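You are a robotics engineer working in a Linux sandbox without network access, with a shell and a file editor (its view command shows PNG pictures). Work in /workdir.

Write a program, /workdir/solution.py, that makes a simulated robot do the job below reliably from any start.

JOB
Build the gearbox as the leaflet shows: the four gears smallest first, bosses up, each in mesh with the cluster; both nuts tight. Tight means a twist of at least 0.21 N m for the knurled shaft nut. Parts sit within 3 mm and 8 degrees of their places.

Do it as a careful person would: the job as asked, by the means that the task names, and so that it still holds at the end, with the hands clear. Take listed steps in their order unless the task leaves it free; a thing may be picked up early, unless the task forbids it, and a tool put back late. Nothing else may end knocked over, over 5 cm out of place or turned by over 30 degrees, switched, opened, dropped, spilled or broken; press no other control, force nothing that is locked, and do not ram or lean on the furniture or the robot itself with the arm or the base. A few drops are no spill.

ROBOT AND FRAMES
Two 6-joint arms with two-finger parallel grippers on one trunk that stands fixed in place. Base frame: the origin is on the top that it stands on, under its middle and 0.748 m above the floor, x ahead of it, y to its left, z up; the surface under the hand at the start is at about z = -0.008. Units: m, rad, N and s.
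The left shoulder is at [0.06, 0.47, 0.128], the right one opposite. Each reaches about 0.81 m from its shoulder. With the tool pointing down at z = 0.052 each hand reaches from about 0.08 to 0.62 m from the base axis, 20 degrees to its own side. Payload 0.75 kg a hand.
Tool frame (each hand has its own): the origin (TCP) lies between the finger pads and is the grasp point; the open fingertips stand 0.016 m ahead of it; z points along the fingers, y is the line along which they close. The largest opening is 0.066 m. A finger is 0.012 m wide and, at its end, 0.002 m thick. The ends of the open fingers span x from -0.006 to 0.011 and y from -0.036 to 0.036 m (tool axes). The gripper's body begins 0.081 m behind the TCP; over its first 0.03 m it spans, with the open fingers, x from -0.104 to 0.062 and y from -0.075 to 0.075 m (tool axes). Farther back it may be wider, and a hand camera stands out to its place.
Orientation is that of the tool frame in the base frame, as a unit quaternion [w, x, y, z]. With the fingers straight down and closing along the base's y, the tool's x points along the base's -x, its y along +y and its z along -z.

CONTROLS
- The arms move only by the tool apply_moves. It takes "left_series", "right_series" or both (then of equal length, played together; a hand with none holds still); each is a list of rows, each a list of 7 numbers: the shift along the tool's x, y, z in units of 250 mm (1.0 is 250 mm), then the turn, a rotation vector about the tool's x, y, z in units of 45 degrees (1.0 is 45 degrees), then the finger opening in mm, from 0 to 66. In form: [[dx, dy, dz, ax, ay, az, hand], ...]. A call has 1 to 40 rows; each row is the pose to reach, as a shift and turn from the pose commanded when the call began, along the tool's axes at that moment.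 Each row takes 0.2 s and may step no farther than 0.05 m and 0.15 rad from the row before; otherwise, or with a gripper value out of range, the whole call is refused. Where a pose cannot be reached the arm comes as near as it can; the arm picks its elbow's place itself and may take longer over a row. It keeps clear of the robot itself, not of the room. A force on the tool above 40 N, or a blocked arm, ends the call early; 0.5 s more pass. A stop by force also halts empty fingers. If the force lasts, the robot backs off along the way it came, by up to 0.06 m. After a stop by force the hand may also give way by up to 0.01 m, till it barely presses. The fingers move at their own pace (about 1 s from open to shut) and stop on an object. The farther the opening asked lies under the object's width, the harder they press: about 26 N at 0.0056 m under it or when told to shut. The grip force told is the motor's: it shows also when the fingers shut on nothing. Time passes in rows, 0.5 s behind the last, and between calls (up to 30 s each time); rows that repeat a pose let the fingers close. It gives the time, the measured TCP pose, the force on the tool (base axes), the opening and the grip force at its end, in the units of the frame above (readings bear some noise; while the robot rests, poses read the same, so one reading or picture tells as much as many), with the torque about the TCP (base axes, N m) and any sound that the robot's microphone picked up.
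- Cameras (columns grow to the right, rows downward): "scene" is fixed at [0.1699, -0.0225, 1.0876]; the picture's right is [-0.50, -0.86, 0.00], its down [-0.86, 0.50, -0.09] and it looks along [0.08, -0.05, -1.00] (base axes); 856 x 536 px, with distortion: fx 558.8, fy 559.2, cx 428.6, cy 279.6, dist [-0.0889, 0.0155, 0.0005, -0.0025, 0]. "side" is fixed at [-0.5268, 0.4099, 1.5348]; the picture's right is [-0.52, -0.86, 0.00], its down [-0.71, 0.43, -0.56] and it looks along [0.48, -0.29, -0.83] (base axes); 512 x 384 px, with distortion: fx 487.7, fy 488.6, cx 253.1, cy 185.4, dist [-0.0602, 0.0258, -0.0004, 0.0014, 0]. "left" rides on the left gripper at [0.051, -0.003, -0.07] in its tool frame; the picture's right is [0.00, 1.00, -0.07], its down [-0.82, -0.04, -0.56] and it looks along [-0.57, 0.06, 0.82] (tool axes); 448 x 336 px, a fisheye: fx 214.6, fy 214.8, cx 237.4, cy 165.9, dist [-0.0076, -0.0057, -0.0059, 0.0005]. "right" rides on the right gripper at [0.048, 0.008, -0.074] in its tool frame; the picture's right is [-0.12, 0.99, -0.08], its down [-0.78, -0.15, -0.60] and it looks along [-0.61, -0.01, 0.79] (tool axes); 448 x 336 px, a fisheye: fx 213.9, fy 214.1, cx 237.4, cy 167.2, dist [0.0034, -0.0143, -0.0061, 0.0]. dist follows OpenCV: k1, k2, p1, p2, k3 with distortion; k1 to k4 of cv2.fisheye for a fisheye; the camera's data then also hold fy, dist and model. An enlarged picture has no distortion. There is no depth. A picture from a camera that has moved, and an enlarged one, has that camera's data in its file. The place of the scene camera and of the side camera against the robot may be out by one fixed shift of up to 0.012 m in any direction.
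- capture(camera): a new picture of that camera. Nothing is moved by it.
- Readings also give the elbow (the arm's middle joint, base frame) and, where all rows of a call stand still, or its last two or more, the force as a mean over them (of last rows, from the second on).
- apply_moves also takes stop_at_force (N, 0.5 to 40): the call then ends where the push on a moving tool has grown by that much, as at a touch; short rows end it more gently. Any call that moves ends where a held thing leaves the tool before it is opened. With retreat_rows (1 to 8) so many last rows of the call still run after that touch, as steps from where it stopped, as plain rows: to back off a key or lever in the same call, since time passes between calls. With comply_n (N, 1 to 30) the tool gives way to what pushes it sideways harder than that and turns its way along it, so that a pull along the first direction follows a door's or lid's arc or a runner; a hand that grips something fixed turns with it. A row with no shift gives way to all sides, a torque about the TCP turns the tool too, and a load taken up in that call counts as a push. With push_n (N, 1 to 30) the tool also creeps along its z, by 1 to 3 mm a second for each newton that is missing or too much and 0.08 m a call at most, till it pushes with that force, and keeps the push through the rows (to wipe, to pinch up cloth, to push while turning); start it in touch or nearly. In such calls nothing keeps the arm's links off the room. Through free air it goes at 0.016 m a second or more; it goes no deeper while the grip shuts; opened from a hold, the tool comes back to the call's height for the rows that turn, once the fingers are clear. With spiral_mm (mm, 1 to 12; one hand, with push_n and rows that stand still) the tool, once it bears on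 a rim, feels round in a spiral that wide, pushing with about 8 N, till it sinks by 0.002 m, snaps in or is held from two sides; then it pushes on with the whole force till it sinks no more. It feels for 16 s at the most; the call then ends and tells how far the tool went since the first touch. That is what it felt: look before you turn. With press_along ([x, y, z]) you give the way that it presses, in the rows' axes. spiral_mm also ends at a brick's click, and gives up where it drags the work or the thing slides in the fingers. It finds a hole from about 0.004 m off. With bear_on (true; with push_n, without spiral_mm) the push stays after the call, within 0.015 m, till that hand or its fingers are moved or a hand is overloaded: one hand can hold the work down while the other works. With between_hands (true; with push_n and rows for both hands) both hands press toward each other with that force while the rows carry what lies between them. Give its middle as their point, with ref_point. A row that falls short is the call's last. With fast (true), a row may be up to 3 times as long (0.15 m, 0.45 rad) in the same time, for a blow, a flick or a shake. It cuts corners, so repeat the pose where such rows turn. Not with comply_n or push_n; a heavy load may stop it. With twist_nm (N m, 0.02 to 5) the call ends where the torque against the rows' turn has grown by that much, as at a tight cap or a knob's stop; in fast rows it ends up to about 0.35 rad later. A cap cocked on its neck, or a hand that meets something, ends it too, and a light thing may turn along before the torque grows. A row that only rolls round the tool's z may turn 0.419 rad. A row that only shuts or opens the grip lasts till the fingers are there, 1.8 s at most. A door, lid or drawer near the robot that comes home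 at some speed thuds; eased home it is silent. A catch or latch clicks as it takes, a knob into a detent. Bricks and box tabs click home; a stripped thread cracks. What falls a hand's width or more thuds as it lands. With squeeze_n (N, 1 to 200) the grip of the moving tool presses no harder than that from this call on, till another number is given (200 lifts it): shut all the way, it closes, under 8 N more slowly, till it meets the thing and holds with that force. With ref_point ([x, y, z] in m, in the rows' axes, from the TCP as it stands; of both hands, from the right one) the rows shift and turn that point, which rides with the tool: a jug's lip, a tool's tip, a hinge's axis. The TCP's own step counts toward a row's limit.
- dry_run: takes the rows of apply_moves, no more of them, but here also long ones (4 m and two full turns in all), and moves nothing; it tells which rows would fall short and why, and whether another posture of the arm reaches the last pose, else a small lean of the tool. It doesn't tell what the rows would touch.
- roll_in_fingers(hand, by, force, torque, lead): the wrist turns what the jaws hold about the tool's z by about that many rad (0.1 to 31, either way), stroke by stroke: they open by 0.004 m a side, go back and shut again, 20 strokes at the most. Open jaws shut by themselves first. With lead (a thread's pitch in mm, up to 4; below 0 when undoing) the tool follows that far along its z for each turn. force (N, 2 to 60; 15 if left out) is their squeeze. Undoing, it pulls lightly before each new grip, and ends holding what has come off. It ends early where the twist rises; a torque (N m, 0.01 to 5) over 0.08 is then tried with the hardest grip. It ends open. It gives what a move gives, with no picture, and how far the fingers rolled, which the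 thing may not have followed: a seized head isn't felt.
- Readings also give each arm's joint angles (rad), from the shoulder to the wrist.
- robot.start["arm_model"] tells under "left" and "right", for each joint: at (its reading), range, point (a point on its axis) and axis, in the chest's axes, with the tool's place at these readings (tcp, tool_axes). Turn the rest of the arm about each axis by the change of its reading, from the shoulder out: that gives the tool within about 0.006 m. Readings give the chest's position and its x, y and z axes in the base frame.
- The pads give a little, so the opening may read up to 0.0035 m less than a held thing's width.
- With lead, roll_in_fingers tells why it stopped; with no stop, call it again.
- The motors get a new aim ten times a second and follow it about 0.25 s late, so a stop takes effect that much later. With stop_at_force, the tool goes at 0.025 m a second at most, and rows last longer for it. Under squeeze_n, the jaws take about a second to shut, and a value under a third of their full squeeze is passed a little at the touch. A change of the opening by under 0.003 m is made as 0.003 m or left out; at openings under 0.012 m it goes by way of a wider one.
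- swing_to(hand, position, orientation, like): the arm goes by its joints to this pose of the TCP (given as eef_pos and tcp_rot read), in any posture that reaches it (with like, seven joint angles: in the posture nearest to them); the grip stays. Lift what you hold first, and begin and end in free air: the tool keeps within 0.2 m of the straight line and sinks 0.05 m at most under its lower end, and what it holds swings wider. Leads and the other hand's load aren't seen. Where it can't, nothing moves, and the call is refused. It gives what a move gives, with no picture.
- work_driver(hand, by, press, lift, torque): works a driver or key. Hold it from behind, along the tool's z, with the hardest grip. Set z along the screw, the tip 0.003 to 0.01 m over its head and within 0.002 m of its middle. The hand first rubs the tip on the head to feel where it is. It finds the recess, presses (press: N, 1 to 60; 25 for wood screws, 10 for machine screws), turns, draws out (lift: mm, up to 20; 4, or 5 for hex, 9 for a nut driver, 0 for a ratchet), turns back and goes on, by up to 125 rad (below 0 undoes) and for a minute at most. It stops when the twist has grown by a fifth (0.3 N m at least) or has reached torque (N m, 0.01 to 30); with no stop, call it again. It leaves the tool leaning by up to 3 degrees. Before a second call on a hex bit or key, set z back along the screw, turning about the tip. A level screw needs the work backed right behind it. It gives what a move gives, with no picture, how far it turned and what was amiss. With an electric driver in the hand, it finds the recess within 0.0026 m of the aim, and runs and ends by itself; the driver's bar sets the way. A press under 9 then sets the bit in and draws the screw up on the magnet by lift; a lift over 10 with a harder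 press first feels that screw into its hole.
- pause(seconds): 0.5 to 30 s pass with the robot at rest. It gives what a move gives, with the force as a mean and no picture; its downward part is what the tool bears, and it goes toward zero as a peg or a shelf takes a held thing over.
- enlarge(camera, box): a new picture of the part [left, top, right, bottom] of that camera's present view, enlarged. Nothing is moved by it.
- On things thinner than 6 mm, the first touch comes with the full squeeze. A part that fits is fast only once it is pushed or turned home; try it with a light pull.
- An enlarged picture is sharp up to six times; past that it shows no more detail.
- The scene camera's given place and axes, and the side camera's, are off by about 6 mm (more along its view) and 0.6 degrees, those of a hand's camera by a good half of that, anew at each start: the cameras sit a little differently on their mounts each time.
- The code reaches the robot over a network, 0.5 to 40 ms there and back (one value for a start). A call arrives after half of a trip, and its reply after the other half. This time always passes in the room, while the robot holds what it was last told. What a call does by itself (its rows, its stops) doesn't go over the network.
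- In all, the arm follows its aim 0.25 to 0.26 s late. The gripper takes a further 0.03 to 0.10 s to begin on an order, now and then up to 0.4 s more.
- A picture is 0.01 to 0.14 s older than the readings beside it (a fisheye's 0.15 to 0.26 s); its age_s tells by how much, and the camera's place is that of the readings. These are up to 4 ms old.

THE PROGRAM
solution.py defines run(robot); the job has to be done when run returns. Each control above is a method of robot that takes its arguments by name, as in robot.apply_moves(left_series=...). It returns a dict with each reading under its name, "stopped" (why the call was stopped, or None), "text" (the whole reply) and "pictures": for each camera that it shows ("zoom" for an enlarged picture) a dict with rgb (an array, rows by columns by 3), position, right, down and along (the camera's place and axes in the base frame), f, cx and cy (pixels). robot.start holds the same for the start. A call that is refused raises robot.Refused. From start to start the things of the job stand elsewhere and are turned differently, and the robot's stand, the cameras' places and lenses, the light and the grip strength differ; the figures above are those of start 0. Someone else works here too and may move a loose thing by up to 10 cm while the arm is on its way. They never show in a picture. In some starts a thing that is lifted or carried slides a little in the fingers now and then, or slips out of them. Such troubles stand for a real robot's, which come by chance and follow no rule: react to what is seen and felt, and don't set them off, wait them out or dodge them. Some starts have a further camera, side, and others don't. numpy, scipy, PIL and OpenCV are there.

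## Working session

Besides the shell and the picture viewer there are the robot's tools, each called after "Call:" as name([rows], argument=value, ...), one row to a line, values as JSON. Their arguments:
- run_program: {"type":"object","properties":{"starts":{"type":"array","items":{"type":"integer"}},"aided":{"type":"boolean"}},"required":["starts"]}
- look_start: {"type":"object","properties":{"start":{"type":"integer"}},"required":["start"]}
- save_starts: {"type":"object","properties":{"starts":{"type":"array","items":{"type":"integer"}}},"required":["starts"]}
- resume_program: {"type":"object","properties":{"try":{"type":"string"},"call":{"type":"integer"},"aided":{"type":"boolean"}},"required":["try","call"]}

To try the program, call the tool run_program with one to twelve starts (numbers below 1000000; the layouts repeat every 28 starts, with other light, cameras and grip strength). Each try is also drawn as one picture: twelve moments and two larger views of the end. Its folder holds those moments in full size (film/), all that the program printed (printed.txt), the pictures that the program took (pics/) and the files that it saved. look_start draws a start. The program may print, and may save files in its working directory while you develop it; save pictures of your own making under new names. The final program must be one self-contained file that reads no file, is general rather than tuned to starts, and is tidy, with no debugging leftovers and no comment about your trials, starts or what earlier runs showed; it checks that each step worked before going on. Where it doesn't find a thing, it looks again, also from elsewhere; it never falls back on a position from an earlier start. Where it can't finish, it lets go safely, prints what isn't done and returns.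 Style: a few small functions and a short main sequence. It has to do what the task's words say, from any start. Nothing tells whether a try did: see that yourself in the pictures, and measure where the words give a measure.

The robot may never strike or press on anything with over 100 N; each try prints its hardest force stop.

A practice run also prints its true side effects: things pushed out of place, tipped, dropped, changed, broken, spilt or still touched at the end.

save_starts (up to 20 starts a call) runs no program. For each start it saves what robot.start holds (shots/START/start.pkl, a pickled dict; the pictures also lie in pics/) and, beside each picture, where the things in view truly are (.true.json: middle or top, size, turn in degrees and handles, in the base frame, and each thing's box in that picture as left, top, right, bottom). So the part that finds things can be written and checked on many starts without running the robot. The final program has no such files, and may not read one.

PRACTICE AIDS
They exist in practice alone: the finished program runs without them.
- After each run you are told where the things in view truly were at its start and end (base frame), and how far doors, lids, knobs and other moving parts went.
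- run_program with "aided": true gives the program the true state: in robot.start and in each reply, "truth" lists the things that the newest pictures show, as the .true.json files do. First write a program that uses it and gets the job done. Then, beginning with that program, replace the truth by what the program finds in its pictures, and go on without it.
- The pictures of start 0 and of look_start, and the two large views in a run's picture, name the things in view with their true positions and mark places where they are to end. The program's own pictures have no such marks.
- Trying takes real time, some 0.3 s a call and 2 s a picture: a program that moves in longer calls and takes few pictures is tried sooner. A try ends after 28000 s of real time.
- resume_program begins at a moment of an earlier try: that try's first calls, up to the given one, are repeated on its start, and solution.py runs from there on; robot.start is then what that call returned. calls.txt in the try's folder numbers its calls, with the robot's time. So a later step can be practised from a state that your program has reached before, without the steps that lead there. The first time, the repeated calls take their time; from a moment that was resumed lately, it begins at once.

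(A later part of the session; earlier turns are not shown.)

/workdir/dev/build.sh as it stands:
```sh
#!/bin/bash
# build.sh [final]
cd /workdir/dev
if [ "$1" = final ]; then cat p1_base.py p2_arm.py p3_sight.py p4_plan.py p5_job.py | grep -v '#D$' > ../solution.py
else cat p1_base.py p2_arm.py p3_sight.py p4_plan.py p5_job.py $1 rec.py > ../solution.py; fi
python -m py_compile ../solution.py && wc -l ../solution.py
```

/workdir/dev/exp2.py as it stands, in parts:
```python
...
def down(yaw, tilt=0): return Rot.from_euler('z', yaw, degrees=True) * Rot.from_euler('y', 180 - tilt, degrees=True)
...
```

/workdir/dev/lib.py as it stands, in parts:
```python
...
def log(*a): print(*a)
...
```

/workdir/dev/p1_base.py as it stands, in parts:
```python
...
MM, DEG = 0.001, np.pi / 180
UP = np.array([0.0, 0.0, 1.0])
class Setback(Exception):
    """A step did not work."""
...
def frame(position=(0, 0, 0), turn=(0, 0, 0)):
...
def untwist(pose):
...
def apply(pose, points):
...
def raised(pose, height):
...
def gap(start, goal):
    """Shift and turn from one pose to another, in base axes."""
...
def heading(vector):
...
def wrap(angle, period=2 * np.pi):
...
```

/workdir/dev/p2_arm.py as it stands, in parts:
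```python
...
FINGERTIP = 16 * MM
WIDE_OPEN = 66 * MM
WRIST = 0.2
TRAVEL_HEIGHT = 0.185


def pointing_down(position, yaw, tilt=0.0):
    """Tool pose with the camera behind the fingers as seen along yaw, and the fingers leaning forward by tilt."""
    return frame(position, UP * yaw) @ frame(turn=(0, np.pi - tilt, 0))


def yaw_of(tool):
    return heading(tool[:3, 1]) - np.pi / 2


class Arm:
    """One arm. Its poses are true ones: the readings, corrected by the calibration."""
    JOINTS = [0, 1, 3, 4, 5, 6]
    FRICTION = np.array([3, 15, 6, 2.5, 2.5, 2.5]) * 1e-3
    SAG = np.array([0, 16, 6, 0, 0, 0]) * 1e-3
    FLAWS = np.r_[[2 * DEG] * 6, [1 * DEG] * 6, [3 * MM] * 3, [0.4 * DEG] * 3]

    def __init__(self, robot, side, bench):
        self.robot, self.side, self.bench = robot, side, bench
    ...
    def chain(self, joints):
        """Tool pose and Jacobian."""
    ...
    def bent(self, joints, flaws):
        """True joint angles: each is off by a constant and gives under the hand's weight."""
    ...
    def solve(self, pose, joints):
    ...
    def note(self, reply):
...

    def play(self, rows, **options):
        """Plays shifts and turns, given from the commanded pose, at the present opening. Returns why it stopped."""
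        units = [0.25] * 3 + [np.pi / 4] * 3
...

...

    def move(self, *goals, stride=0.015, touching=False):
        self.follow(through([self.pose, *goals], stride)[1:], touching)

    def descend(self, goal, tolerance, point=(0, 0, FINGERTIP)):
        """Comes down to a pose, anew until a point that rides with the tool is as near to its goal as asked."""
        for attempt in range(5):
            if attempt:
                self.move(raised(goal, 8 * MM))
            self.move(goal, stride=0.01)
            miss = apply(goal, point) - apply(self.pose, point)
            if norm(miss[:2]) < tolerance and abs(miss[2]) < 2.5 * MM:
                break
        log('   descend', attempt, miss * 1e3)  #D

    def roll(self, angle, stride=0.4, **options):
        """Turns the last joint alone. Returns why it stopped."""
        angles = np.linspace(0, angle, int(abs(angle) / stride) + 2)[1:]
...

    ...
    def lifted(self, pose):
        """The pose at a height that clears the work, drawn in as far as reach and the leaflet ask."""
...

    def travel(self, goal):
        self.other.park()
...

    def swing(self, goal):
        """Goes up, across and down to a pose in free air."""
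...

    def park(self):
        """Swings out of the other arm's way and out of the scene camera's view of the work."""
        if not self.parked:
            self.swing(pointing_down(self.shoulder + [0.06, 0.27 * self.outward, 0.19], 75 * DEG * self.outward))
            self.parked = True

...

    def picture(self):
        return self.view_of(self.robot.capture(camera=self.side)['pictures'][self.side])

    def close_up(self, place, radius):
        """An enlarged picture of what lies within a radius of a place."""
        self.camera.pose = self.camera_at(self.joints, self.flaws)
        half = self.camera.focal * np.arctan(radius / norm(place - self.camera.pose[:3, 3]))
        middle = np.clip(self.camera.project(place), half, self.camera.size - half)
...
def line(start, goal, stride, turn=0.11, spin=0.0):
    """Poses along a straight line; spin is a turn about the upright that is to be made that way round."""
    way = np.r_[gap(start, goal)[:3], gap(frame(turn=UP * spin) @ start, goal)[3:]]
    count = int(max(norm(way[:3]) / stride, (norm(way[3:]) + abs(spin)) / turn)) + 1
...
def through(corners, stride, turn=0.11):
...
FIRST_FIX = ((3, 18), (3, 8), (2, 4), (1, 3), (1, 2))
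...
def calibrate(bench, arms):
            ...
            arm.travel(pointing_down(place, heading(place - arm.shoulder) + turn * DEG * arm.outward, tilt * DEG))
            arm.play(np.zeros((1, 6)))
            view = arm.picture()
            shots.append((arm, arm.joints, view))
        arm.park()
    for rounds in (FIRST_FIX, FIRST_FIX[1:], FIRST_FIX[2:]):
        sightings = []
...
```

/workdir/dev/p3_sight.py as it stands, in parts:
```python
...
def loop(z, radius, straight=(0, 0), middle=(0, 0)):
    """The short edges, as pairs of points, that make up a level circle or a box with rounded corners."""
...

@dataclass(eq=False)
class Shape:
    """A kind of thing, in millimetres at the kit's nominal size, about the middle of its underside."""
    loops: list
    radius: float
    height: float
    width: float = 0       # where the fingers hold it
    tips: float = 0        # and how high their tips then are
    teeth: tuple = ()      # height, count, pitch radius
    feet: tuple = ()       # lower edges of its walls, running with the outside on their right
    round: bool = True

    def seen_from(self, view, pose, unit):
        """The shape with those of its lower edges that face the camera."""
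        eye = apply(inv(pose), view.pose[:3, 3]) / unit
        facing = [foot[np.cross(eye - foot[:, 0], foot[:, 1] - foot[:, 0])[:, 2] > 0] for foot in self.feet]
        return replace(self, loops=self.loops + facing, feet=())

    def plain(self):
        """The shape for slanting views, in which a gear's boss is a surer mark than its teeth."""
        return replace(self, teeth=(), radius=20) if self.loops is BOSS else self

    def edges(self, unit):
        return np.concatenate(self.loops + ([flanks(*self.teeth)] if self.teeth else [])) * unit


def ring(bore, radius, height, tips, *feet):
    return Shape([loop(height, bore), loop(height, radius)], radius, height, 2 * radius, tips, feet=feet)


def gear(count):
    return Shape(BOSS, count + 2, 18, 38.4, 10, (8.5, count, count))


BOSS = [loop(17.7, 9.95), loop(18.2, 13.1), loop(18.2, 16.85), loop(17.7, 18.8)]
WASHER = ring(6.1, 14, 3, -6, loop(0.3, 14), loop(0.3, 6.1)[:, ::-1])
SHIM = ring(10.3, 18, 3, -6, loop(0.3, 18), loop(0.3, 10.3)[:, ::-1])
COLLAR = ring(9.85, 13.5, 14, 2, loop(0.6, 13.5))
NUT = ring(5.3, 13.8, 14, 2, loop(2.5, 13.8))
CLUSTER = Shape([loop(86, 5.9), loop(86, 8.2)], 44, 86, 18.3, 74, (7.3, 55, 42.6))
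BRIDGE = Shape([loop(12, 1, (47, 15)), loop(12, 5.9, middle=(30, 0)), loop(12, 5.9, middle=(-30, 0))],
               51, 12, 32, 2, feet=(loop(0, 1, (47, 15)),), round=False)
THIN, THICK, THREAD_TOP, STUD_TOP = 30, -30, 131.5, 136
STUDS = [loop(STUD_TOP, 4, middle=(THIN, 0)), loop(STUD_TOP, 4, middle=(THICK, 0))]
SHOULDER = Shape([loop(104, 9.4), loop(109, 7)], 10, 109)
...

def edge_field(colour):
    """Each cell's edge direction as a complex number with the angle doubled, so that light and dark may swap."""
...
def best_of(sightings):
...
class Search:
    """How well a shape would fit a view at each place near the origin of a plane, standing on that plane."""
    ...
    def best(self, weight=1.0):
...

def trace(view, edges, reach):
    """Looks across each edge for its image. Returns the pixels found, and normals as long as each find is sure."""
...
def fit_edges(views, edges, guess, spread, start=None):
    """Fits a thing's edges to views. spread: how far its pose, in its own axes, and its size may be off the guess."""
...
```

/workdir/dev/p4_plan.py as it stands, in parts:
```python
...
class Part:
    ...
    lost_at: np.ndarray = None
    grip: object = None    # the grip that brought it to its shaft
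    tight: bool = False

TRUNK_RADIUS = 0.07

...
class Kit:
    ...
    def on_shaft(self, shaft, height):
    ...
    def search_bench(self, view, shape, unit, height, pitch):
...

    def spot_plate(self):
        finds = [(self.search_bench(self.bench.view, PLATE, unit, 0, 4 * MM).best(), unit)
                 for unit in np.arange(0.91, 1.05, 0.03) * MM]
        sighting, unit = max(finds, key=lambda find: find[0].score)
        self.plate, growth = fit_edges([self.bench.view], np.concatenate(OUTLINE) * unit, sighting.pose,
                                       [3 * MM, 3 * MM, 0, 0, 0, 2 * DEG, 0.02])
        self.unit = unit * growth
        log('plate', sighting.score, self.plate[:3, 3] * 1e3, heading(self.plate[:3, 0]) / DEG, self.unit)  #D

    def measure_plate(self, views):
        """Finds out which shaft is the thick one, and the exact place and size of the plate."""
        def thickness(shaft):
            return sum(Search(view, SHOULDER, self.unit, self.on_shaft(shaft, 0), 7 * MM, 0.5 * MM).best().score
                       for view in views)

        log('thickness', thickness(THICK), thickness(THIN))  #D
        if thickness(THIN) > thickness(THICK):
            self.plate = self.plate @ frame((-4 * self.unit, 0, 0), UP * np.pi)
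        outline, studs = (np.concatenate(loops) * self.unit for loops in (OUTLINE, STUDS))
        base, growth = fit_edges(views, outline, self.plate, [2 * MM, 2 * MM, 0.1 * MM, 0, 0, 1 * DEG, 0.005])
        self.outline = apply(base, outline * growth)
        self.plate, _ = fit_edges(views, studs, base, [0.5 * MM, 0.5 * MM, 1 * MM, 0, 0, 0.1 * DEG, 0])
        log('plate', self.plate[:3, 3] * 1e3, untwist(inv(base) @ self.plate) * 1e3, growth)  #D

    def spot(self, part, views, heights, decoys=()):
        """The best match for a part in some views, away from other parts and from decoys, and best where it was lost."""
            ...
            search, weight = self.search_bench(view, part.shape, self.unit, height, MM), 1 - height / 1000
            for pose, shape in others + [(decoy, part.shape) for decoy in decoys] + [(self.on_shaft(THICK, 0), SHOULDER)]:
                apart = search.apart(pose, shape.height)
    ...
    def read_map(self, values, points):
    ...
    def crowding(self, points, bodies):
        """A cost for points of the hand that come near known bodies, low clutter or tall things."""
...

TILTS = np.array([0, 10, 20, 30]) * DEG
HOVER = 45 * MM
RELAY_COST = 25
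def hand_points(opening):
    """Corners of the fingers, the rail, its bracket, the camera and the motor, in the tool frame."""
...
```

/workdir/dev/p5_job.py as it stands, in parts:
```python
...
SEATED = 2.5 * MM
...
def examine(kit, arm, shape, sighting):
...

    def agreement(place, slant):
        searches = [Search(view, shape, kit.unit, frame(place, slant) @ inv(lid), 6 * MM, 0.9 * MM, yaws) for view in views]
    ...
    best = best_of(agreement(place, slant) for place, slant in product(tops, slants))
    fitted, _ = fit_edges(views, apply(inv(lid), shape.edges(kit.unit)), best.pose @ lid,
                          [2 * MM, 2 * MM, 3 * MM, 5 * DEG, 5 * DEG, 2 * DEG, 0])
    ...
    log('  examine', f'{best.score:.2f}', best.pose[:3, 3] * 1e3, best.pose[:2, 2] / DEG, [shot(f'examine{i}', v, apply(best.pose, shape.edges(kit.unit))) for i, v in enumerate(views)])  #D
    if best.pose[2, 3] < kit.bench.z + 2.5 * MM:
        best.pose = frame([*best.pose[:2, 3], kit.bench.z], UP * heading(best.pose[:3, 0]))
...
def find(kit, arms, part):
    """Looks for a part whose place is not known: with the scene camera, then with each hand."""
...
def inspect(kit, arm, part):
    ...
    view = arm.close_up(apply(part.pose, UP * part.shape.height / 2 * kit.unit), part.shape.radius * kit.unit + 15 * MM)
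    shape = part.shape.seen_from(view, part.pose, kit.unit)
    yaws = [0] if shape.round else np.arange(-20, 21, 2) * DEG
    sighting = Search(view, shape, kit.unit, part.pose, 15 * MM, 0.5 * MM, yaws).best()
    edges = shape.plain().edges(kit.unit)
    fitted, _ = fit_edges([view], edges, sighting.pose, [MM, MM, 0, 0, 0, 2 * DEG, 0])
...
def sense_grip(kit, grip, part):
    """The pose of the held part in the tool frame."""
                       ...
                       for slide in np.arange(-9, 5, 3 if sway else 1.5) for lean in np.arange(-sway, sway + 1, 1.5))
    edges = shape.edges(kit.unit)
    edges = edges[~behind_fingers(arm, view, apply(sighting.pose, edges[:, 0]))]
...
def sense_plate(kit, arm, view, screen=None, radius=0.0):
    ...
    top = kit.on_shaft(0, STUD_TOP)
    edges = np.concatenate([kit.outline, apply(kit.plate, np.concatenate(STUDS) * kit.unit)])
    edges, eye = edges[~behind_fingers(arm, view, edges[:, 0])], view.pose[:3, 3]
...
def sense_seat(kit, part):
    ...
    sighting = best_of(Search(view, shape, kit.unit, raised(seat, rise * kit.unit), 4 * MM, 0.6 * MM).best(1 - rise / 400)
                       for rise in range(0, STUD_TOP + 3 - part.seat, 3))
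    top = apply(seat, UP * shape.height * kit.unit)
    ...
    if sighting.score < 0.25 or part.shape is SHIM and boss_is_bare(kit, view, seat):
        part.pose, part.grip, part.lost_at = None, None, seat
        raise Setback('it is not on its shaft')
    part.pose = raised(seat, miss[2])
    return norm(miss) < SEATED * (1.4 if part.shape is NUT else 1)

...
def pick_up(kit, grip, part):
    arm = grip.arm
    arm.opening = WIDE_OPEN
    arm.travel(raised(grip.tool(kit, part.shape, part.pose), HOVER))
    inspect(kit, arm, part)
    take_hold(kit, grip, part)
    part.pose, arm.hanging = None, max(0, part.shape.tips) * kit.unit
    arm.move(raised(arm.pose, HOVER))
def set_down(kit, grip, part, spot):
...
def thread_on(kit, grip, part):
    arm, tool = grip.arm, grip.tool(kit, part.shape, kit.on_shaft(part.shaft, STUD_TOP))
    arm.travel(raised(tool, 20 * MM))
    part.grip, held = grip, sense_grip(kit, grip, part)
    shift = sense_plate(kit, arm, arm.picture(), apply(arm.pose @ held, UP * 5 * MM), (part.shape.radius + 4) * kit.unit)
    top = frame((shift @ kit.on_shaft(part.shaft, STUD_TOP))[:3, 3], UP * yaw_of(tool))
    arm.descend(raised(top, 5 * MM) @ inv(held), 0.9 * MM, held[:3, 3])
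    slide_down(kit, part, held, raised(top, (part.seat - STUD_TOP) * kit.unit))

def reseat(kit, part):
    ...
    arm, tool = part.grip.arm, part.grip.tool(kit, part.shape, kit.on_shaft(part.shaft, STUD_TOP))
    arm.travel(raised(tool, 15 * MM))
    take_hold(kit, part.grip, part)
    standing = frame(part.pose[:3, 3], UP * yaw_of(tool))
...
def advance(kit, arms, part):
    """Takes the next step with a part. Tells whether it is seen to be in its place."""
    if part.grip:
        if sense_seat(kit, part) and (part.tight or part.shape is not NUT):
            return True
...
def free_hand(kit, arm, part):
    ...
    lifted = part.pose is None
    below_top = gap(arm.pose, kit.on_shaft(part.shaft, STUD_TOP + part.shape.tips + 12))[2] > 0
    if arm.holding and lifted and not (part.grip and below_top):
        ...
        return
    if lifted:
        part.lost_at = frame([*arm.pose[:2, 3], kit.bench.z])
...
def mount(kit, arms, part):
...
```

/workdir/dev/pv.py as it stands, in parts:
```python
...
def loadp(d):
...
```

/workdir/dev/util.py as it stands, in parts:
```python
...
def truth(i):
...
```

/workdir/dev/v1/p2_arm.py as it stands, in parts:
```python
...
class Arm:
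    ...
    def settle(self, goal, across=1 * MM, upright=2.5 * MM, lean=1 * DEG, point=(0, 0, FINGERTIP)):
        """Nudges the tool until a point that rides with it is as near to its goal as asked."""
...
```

```bash
cd /workdir/dev
cat > ed.py <<'E'
def sub(f,a,b,n=1):
    s=open(f).read(); assert s.count(a)>=1,(f,a); assert n==0 or s.count(a)==n,(f,a,s.count(a)); open(f,'w').write(s.replace(a,b))
def between(f,a,b,new):
    s=open(f).read(); i=s.index(a); j=s.index(b,i+1) if b else len(s); open(f,'w').write(s[:i]+new+s[j:])
E
python - <<'E'
from ed import *
f='p2_arm.py'
between(f,'def pointing_down','def yaw_of','''def pointing_down(position, yaw, tilt=0.0, cant=0.0):
    """Tool pose with the camera behind the fingers as seen along yaw; they lean forward by tilt and sideways by cant."""
    return frame(position, UP * yaw) @ frame(turn=(cant, 0, 0)) @ frame(turn=(0, np.pi - tilt, 0))


''')
between(f,'    FRICTION =','    FLAWS','''    FRICTION = np.array([2.6, 4.5, 6.5, 2, 3, 2.3]) * 1e-3
    FRICTION_PER_LEVER, SAG_PER_LEVER = np.array([[0, 32, 0, 0, 0, 0], [0, 50, 16, 0, 0, 0]]) * 1e-3
''')
between(f,'    def play(','    def move(','''    def series(self, rows):
        """Shifts and turns from the commanded pose, at the present opening, as the robot takes them."""
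        units = [0.25] * 3 + [np.pi / 4] * 3
        return {f'{self.side}_series': [[*(row / units).tolist(), float(self.opening / MM)] for row in rows]}

    def play(self, rows, **options):
        """Returns why the robot stopped or fell short, if it did."""
        reply = self.robot.apply_moves(**self.series(rows), **options)
        self.note(reply)
        if reply['stopped']:
            self.slack = np.divide(*self.sag_and_friction(self.joints))
        return reply['stopped'] or ('a pose is out of reach' if 'out of reach' in reply['text'] else '')

    def sag_and_friction(self, joints):
        lever = -self.chain(joints)[1][2]
        return self.SAG_PER_LEVER * lever, self.FRICTION + self.FRICTION_PER_LEVER * abs(lever)

    def commands(self, path):
        """For the present pose and each true pose of a path: the pose to command, the joint readings and the slack.

        slack is how far each joint's command leads it, in units of what friction holds back; only a touch takes it past 1.
        """
        joints, slack = self.bent(self.joints, self.flaws), self.slack
        offset, steps = self.joints - joints, []
        for pose in [None] + path:
            if pose is not None:
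                before, joints = joints, self.solve(pose, joints)
                slack = np.clip(np.clip(slack, -1, 1) + (joints - before) / 0.0025, -1, 1)
            sag, friction = self.sag_and_friction(joints)
            steps.append((self.chain(joints + offset + friction * slack - sag)[0], joints + offset, slack))
        return map(list, zip(*steps))

    def follow(self, path, touching=False):
        poses, joints, slacks = self.commands(path)
        poses, self.parked = through(poses + poses[-1:], 0.048, 0.14), False
        for first in range(0, len(poses) - 1, 40):
            stopped = self.play([untwist(inv(poses[first]) @ pose) for pose in poses[first + 1:first + 41]])
            if stopped and touching and 'left the tool' not in stopped:
                return
            if stopped:
                raise Setback(stopped)
        missed = (joints[-1] - self.joints) / self.sag_and_friction(self.joints)[1]
        stuck = abs(self.joints - joints[0]) < 0.003
        self.slack = slacks[-1] + missed if touching else np.clip(slacks[-1] + missed * stuck, -1, 1)

''')
between(f,'    def descend(','    def roll(','''    def descend(self, goal, tolerance, point=(0, 0, FINGERTIP)):
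        """Comes down to a pose, anew until a point that rides with the tool is about as near to its goal as asked."""
        for attempt in range(8):
            if attempt:
                self.move(raised(goal, 8 * MM))
            self.move(goal, stride=0.01)
            miss = apply(goal, point) - apply(self.pose, point)
            log('   descend', attempt, miss * 1e3)  #D
            if max(norm(miss[:2]) / tolerance, abs(miss[2]) / (2.5 * MM)) < max(1, attempt / 3):
                return
        raise Setback('the hand does not get there')

''')
between(f,'    def travel(','    def park(','''    def route(self, goal):
        """Poses that lead up, across and down to a pose in free air."""
        start, end = self.lifted(self.pose), self.lifted(goal)
        bearings = [heading(pose[:3, 3] - self.shoulder) for pose in (start, end)]
        yaws = [bearing + wrap(yaw_of(pose) - bearing) for pose, bearing in zip((start, end), bearings)]
        across = line(start, end, 0.04, spin=yaws[1] - yaws[0])
        for pose in across[:-1]:
            radius = pose[:2, 3] - self.shoulder[:2]
            pose[:2, 3] += radius * max(0, 0.19 / norm(radius) - 1)
        return line(self.pose, start, 0.03) + [start] + across + [end] + line(end, goal, 0.03)

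    def clears_itself(self, goal):
        """Whether the hand gets to a pose, and a little nearer, without meeting the arm's own foot."""
        inward = (self.shoulder - goal[:3, 3]) * [1, 1, 0]
        if norm(inward) > NEAR_FOOT:
            return True
        (now, *poses), _, _ = self.commands(self.route(frame(4 * MM * inward / norm(inward)) @ goal))
        rows = [untwist(inv(now) @ poses[index]) for index in np.linspace(0, len(poses) - 1, 12).astype(int)]
        return 'fall short' not in self.robot.dry_run(**self.series(rows))['text']

    def travel(self, goal):
        self.other.park()
        self.follow(self.route(goal))

''')
sub(f,"""            self.swing(pointing_down(self.shoulder + [0.06, 0.27 * self.outward, 0.19], 75 * DEG * self.outward))
""","""            place = self.shoulder + [0.06, 0.27 * self.outward, 0.19]
            self.follow(self.route(pointing_down(place, 75 * DEG * self.outward)))
""")
sub(f,"TRAVEL_HEIGHT = 0.185\n","TRAVEL_HEIGHT = 0.185\nNEAR_FOOT = 0.23\n")
sub(f,"    def picture(self):\n","""    def settle(self):
        self.note(self.robot.pause(seconds=0.6))

    def picture(self):
        self.settle()
""")
sub(f,'''radius of a place."""\n''','''radius of a place."""\n        self.settle()\n''')
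sub(f,"            arm.play(np.zeros((1, 6)))\n","")
sub(f,"gap(frame(turn=UP * spin) @ start, goal)[3:]","gap(start, frame(turn=-UP * spin) @ goal)[3:]")
sub(f,"(FIRST_FIX, FIRST_FIX[1:], FIRST_FIX[2:])","(FIRST_FIX, FIRST_FIX[1:], FIRST_FIX[2:], FIRST_FIX[3:])")

f='p3_sight.py'
between(f,'THIN, THICK, THREAD_TOP','def edge_field','''THIN, THICK, THREAD_TOP, STUD_TOP = 30, -30, 132, 136.7
STUDS = [loop(STUD_TOP, 4.05, middle=(shaft, 0)) for shaft in (THIN, THICK)]
SHAFTS = Shape(STUDS + [loop(104, 9.4, middle=(THICK, 0)), loop(109, 7, middle=(THICK, 0))], 40, STUD_TOP)
PLATE = Shape([loop(10, 1, (118.5, 68), (-2.2, 0)), loop(21, 30.5, (53, 24), (-2, 0))], 141, 22, round=False)
BOLTS = [loop(11.9, 8.4, middle=bolt) for bolt in product((-108.4, 104.5), (-56.25, 56.25))]
LANDMARKS = np.concatenate(PLATE.loops[:1] + BOLTS + STUDS)


''')
sub(f,'def trace(','''def search_together(views, *arguments):
    """A search in which several views have to agree."""
    searches = [Search(view, *arguments) for view in views]
    searches[0].score = np.mean([search.score for search in searches], axis=0)
    return searches[0]


def trace(''')

f='p4_plan.py'
between(f,'    grip: object','TRUNK_RADIUS','''    grip: object = None    # the grip that it was last held with
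    tried: tuple = ()      # grips that did not get it up
    threaded: bool = False
    tight: bool = False


''')
between(f,'    def spot_plate','    def spot(','''    def spot_plate(self):
        finds = [(self.search_bench(self.bench.view, PLATE, unit, 0, 4 * MM).best(), unit)
                 for unit in np.arange(0.91, 1.05, 0.03) * MM]
        sighting, unit = max(finds, key=lambda find: find[0].score)
        self.plate, growth = fit_edges([self.bench.view], LANDMARKS * unit, sighting.pose,
                                       [3 * MM, 3 * MM, 0, 0, 0, 2 * DEG, 0.02])
        self.unit = unit * growth
        log('plate', sighting.score, self.plate[:3, 3] * 1e3, heading(self.plate[:3, 0]) / DEG, self.unit)  #D

    def measure_plate(self, views):
        """Finds out which shaft is the thick one, the kit's size and the exact place of the plate."""
        ways_round = self.plate, self.plate @ frame((-4.4 * self.unit, 0, 0), UP * np.pi)
        finds = [(search_together(views, SHAFTS, unit, plate, 6 * MM, 0.6 * MM).best(), unit)
                 for plate, unit in product(ways_round, self.unit * np.arange(0.94, 1.05, 0.006))]
        sighting, unit = max(finds, key=lambda find: find[0].score)
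        if sighting.score < 0.2:
            raise Setback('the shafts are not to be seen')
        self.plate, growth = fit_edges(views, LANDMARKS * unit, sighting.pose, [MM, MM, 0.1 * MM, 0, 0, DEG, 0.005])
        self.unit = unit * growth
        log('shafts', np.round(np.reshape([f[0].score for f in finds], (2, -1)).max(1) * 100), f'{unit * 1e3:.3f} {self.unit * 1e3:.3f}', self.plate[:3, 3] * 1e3, gap(sighting.pose, self.plate) * 1e3)  #D

''')
sub(f,"[(self.on_shaft(THICK, 0), SHOULDER)]","[(self.on_shaft(THICK, 95), COLLAR)]")
sub(f,"TILTS = np.array([0, 10, 20, 30]) * DEG\n","""LEANS = [(tilt * DEG, 0) for tilt in range(-30, 31, 10)]
SIDE_LEANS = [(tilt * DEG, cant * DEG) for tilt, cant in product((0, -20), (-16, -9, 9, 16))]
""")
between(f,'@dataclass\nclass Grip',None,'''@dataclass
class Grip:
    """How an arm holds a part: the angles of pointing_down, and how awkward it is."""
    arm: Arm
    tilt: float
    cant: float
    yaw: float = 0.0
    cost: float = np.inf

    def tool(self, kit, shape, pose):
        """A nut is held on the axis of the wrist, anything else in the middle of the pads or at their lower corner."""
        yaw = self.yaw if shape.round else self.yaw + wrap(heading(pose[:3, 0]) - self.yaw, np.pi)
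        across = 0.7 * MM if shape is NUT else np.interp(self.tilt / DEG, (-20, 0, 20), (0.5, 2.5, 5.5)) * MM
        tips = UP * (shape.tips + abs(self.cant) * shape.width / 2) * kit.unit
        standing = frame(pose[:3, 3], np.cross(UP, pose[:3, 2]))
        return standing @ pointing_down(tips, yaw, self.tilt, self.cant) @ frame((-across, 0, -FINGERTIP))


def easiest(grips):
    return sorted((grip for grip in grips if grip.cost < np.inf), key=lambda grip: grip.cost)


def best_grip(kit, hold, part, pose, rise, bodies):
    """A hold, turned to the yaw at which it best takes a part at a pose and can also raise it from there."""
    arm, grips = hold.arm, []
    bearing = heading(pose[:3, 3] - arm.shoulder)
    yaws = bearing + np.arange(-135, 136, 15) * DEG if part.shape.round else heading(pose[:3, 0]) + np.r_[0, np.pi]
    hand = hand_points(part.shape.width * kit.unit + 14 * MM)
    for grip in (replace(hold, yaw=yaw) for yaw in yaws):
        tool, roll = grip.tool(kit, part.shape, pose), abs(wrap(grip.yaw - bearing))
        stretch = max(arm.stretch(tool), arm.stretch(raised(tool, rise)))
        if 0.25 < stretch < 0.985 and roll < 155 * DEG:
            strain = 20 * abs(grip.tilt) + 200 * abs(grip.cant) + 2 * roll + 300 * max(0, stretch - 0.95)
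            failures = sum(old.arm is arm and abs(wrap(old.yaw - grip.yaw)) < 25 * DEG for old in part.tried)
            grip.cost = kit.crowding(apply(tool, hand), bodies) + strain + 8 * failures * (pose is part.pose)
            grips.append(grip)
    clear = (grip for grip in easiest(grips) if arm.clears_itself(grip.tool(kit, part.shape, pose)))
    return next(clear, replace(hold, cost=np.inf))


def bench_grip(kit, hold, part, pose):
    return best_grip(kit, hold, part, pose, HOVER + 10 * MM, kit.bodies(part))


def lowest_hold(part):
    """How far down its shaft a part can be carried before the stud meets the palm, in nominal millimetres."""
    return max(part.seat, STUD_TOP - 89 - part.shape.tips)


def shaft_grip(kit, hold, part):
    if hold.cant or hold.tilt < 0 or hold.tilt and part.shape is NUT:
        return replace(hold, cost=np.inf)
    other_shafts = kit.bodies()[:2][[part.shaft != THIN, part.shaft != THICK]]
    rise = (STUD_TOP + 15 - lowest_hold(part)) * kit.unit
    return best_grip(kit, hold, part, kit.on_shaft(part.shaft, lowest_hold(part)), rise, other_shafts)


def free_spots(kit, part, arm):
    """Bare places on the bench that have room for a part, and how much room."""
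    spots, bodies = kit.spots[::7, ::7].reshape(-1, 3), kit.bodies(part)
    room = np.minimum(kit.read_map(kit.to_clutter, spots),
                      (norm(spots[:, None, :2] - bodies[:, :2], axis=2) - bodies[:, 2]).min(1))
    room -= part.shape.radius * kit.unit
    usable = (room > 5 * MM) & (abs(spots[:, 0] - 0.27) < 0.2) & (norm(spots[:, :2], axis=1) > 0.15)
    usable &= norm((abs(spots) - abs(arm.shoulder))[:, :2], axis=1) > NEAR_FOOT + 10 * MM
    return spots[usable], room[usable]


def relays(kit, part, takes, mounts):
    """Plans in which a part is set down and gripped anew, by the same hand or by the other."""
    spots, room = free_spots(kit, part, takes[0].arm)
    tightness = np.maximum(0, 25 - room / MM)
    reach = np.max([norm(spots - grips[0].arm.shoulder, axis=1) for grips in (takes, mounts)], axis=0)
    for index in np.argsort(np.maximum(reach, 0.45) + 4 * MM * tightness)[:25]:
        spot = frame(spots[index], UP * heading(kit.plate[:3, 0]))
        onward = min(bench_grip(kit, mount, part, spot).cost + mount.cost for mount in mounts)
        for take in takes[:5]:
            leave = bench_grip(kit, take, part, spot)
            yield take.cost + leave.cost + tightness[index] + RELAY_COST + onward, take, leave, spot


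def plan(kit, arms, part):
    """The grip to take a part with, the grip to deliver it with, and a spot if it has to be set down on the way."""
    holds = [Grip(arm, *lean) for arm, lean in product(arms, LEANS if part.shape.round else LEANS + SIDE_LEANS)]
    takes = [bench_grip(kit, hold, part, part.pose) for hold in holds]
    mounts = [shaft_grip(kit, hold, part) for hold in holds]
    plans = [(take.cost + mount.cost, take, mount, None) for take, mount in zip(takes, mounts)]
    if easiest(takes) and easiest(mounts) and min(entry[0] for entry in plans) > RELAY_COST:
        plans += relays(kit, part, easiest(takes), easiest(mounts))
    cost, take, deliver, spot = min(plans, key=lambda entry: entry[0])
    log('plan', part.name, f'{cost:.0f} ({take.cost:.0f} {deliver.cost:.0f})', take.arm.side, np.array([take.tilt, take.cant, take.yaw, deliver.yaw]) / DEG, None if spot is None else spot[:2, 3] * 1e3)  #D
    if cost == np.inf:
        raise Setback('it is out of reach')
    return take, deliver, spot


def way_aside(kit, part):
    """The grip, the part and a near, free spot at which a held part can be set down."""
    arm = part.grip.arm
    spots, room = free_spots(kit, part, arm)
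    way = norm(spots - arm.pose[:3, 3], axis=1) + norm(spots - arm.shoulder, axis=1)
    poses = [frame(spot, UP * yaw_of(arm.pose)) for spot in spots[np.argsort(way - 4 * np.minimum(room, 25 * MM))[:25]]]
    return min(((bench_grip(kit, part.grip, part, pose), part, pose) for pose in poses), key=lambda way: way[0].cost)
''')

f='p5_job.py'
between(f,'    def agreement(','    fitted, _ = fit_edges(views, apply(inv(lid)','''    best = best_of(search_together(views, shape, kit.unit, frame(place, slant) @ inv(lid), 6 * MM, 0.9 * MM, yaws)
                   .best(1 - 0.2 * norm(slant)) for place, slant in product(tops, slants))
''')
sub(f,"* DEG)\n\n    best = best_of(search","* DEG)\n    best = best_of(search")
sub(f,"kit.bench.z + 2.5 * MM:","kit.bench.z + 3.5 * MM:")
sub(f,"shape = part.shape.seen_from(view, part.pose, kit.unit)","shape = part.shape.plain().seen_from(view, part.pose, kit.unit)")
sub(f,"edges = shape.plain().edges(kit.unit)","edges = shape.edges(kit.unit)")
sub(f,"edges = np.concatenate([kit.outline, apply(kit.plate, np.concatenate(STUDS) * kit.unit)])","edges = apply(kit.plate, LANDMARKS * kit.unit)")
sub(f,"for rise in range(0, STUD_TOP + 3 - part.seat, 3))","for rise in np.arange(0, STUD_TOP + 3 - part.seat, 3))")
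sub(f,"part.pose, part.grip, part.lost_at = None, None, seat","part.pose, part.threaded, part.lost_at = None, False, seat")
sub(f,"SEATED * (1.4 if part.shape is NUT else 1)","SEATED * (1.6 if part.shape in (WASHER, COLLAR, NUT) else 1)")
sub(f,"""    arm = grip.arm
    arm.opening = WIDE_OPEN
""","""    arm, part.grip, part.tried = grip.arm, grip, (*part.tried, grip)
    arm.opening = WIDE_OPEN
""")
sub(f,"part.pose, arm.hanging = None, max(0","part.pose, part.tried, arm.hanging = None, (), max(0")
sub(f,"    part.grip, held = grip, sense_grip(kit, grip, part)\n","    part.grip, held = grip, sense_grip(kit, grip, part)\n")
sub(f,"    arm.descend(raised(top, 5 * MM) @ inv(held), 0.9 * MM, held[:3, 3])\n","    arm.descend(raised(top, 6 * MM) @ inv(held), 0.9 * MM, held[:3, 3])\n")
sub(f,"    arm.travel(raised(tool, 20 * MM))\n    part.grip, held = grip, sense_grip(kit, grip, part)\n","    arm.travel(raised(tool, 20 * MM))\n    part.grip, part.threaded = grip, True\n    held = sense_grip(kit, grip, part)\n")
sub(f,"""    arm.travel(raised(tool, 15 * MM))
    take_hold""","""    if gap(part.pose, kit.on_shaft(part.shaft, lowest_hold(part)))[2] > SEATED:
        raise Setback('it is off its seat, and too low to be gripped')
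    arm.travel(raised(tool, 15 * MM))
    take_hold""")
sub(f,"    if part.grip:\n","    if part.threaded:\n")
between(f,"    below_top =","    if lifted:","""    well_on = part.threaded and gap(arm.pose, kit.on_shaft(part.shaft, STUD_TOP + part.shape.tips))[2] > 0
    if arm.holding and lifted and not well_on:
        part.threaded = False
        set_down(kit, *way_aside(kit, part))
        return
""")
E
cat > pm4.py <<'E'
from pv import *
for d in sorted(os.listdir('pl')):
    K,V=loadp(d[:-4]); t=time.time(); K.spot_plate(); K.measure_plate(V)
    T={t['name']:t['size'] for t in truth(int(d.split('start')[1][:-4]))}
    print('   ',d,'z',round((K.plate[2,3]-K.bench.z)*1e3,2),'true',round((T['largest gear'][0]+T['large gear'][0]+T['small gear'][0]+T['smallest gear'][0]+max(T['bearing bridge'])+T['stepped gear cluster'][2])/(100+94+86+78+96+86)*1e3,3),round(time.time()-t))
E
python pm4.py
```

```text
plate 0.54239994 [ 300.33 -117.24   -5.92] 93.48499153941798 0.0009955687472114351
shafts [37. 18.] 0.990 0.991 [ 299.82 -115.74   -5.7 ] [ 0.2  -0.26  0.22  0.   -0.    1.66]
    011_start0.pkl z 0.22 true 0.989 9
plate 0.6982323 [272.36 -15.11  -8.53] 93.47000191881122 0.0009269212987393261
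shafts [40. 18.] 0.927 0.926 [271.21 -14.13  -8.41] [-0.52  0.41  0.12  0.    0.    0.89]
    011_start2.pkl z 0.12 true 0.93 9
plate 0.5235886 [274.   -60.17  -1.38] 83.46359993321045 0.0009301957744628532
shafts [37. 16.] 0.930 0.928 [273.84 -59.81  -1.07] [-0.23 -0.24  0.31 -0.   -0.    1.05]
    011_start3.pkl z 0.31 true 0.93 9
plate 0.6830889 [ 298.78 -116.28   -6.13] 93.39490956556182 0.0009896795835131194
shafts [26. 10.] 0.996 0.987 [ 298.85 -115.42   -5.41] [-0.47 -0.37  0.73  0.    0.    0.49]
    018_start56.pkl z 0.73 true 0.989 9
plate 0.6591451 [243.72   9.67 -11.8 ] 88.2287406535463 0.0009709924420695591
shafts [23. 12.] 0.965 0.962 [243.9   10.   -11.21] [-0.42  0.35  0.59  0.   -0.    0.93]
    018_start60.pkl z 0.59 true 0.954 9
plate 0.57769036 [233.7  -66.13  -5.08] 91.21207599614128 0.0009710177109698172
shafts [29. 11.] 0.959 0.953 [230.65 -63.81  -4.35] [ -0.    -0.02   0.73   0.     0.   -18.41]
    018_start63.pkl z 0.73 true 0.948 9
plate 0.66035694 [253.6  -84.86  -3.48] 90.21574208562232 0.0009616429092029693
shafts [30. 12.] 0.962 0.962 [253.3  -83.9   -3.35] [-0.29 -0.24  0.14  0.    0.    0.91]
    018_start64.pkl z 0.14 true 0.963 9
```

```bash
cd /workdir/dev && cat > pm5.py <<'E'
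from pv import *
import lib; lib.log=lambda *a:0
Z=np.arange(102,113.1,1); Rr=np.arange(6,10.1,.4); S=0
for d in sorted(os.listdir('pl'))[:4]:
    K,V=loadp(d[:-4]); K.measure_plate(V)
    S=S+np.array([[search_together(V,Shape([loop(z,r)],11,z),K.unit,K.on_shaft(THICK,0),1.0*MM,.5*MM).best().score for r in Rr] for z in Z])/4
print(Rr); [print(z,np.round(s*100).astype(int)) for z,s in zip(Z,S)]
E
python pm5.py
```

```text
[ 6.   6.4  6.8  7.2  7.6  8.   8.4  8.8  9.2  9.6 10. ]
102.0 [17 18 19 19 22 22 22 22 24 24 25]
103.0 [17 19 21 20 23 24 24 24 26 26 27]
104.0 [16 18 21 22 23 25 26 26 28 28 28]
105.0 [16 17 20 22 23 27 27 28 29 32 31]
106.0 [18 17 19 23 23 27 29 31 33 35 33]
107.0 [20 17 19 22 24 27 30 33 35 37 34]
108.0 [21 20 21 24 25 27 30 33 37 39 35]
109.0 [21 24 24 26 27 28 30 33 37 40 35]
110.0 [21 26 27 28 30 29 31 32 35 38 33]
111.0 [21 25 27 30 33 32 32 32 32 33 30]
112.0 [21 24 26 32 34 34 33 31 31 29 26]
113.0 [21 23 26 31 35 34 32 30 30 27 23]
```

```bash
cd /workdir/dev && python - <<'E'
from ed import *
sub('p3_sight.py',"[loop(104, 9.4, middle=(THICK, 0)), loop(109, 7, middle=(THICK, 0))]","[loop(108.5, 9.5, middle=(THICK, 0)), loop(111.5, 7.6, middle=(THICK, 0))]")
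sub('p4_plan.py',"plate, 6 * MM, 0.6 * MM","plate, 8 * MM, 0.6 * MM")
sub('p4_plan.py',"sighting.score < 0.2:","sighting.score < 0.15:")
E
python pm4.py | grep -v ^plate; ./build.sh; python undef.py | grep -v 'unused local'
```

```text
shafts [41. 18.] 0.990 0.991 [ 299.82 -115.76   -5.7 ] [ 0.16  0.32  0.22  0.   -0.    1.68]
    011_start0.pkl z 0.22 true 0.989 9
shafts [46. 18.] 0.927 0.926 [271.21 -14.13  -8.41] [-0.52  0.41  0.12  0.    0.    0.89]
    011_start2.pkl z 0.12 true 0.93 9
shafts [43. 16.] 0.930 0.928 [273.82 -59.8   -1.09] [ 0.35 -0.3   0.29 -0.   -0.    1.01]
    011_start3.pkl z 0.29 true 0.93 9
shafts [34. 11.] 0.996 0.987 [ 298.85 -115.43   -5.42] [0.1  0.25 0.71 0.   0.   0.48]
    018_start56.pkl z 0.71 true 0.989 9
shafts [31. 12.] 0.971 0.962 [243.87   9.98 -11.24] [ 0.13 -0.28  0.56  0.   -0.    0.43]
    018_start60.pkl z 0.56 true 0.954 9
shafts [35. 11.] 0.959 0.953 [230.65 -63.81  -4.35] [ -0.    -0.02   0.73   0.     0.   -18.41]
    018_start63.pkl z 0.73 true 0.948 9
shafts [36. 10.] 0.967 0.962 [253.29 -83.92  -3.32] [-0.3   0.34  0.16  0.    0.    0.93]
    018_start64.pkl z 0.16 true 0.963 9
1436 ../solution.py
unused globals {'run'}
```

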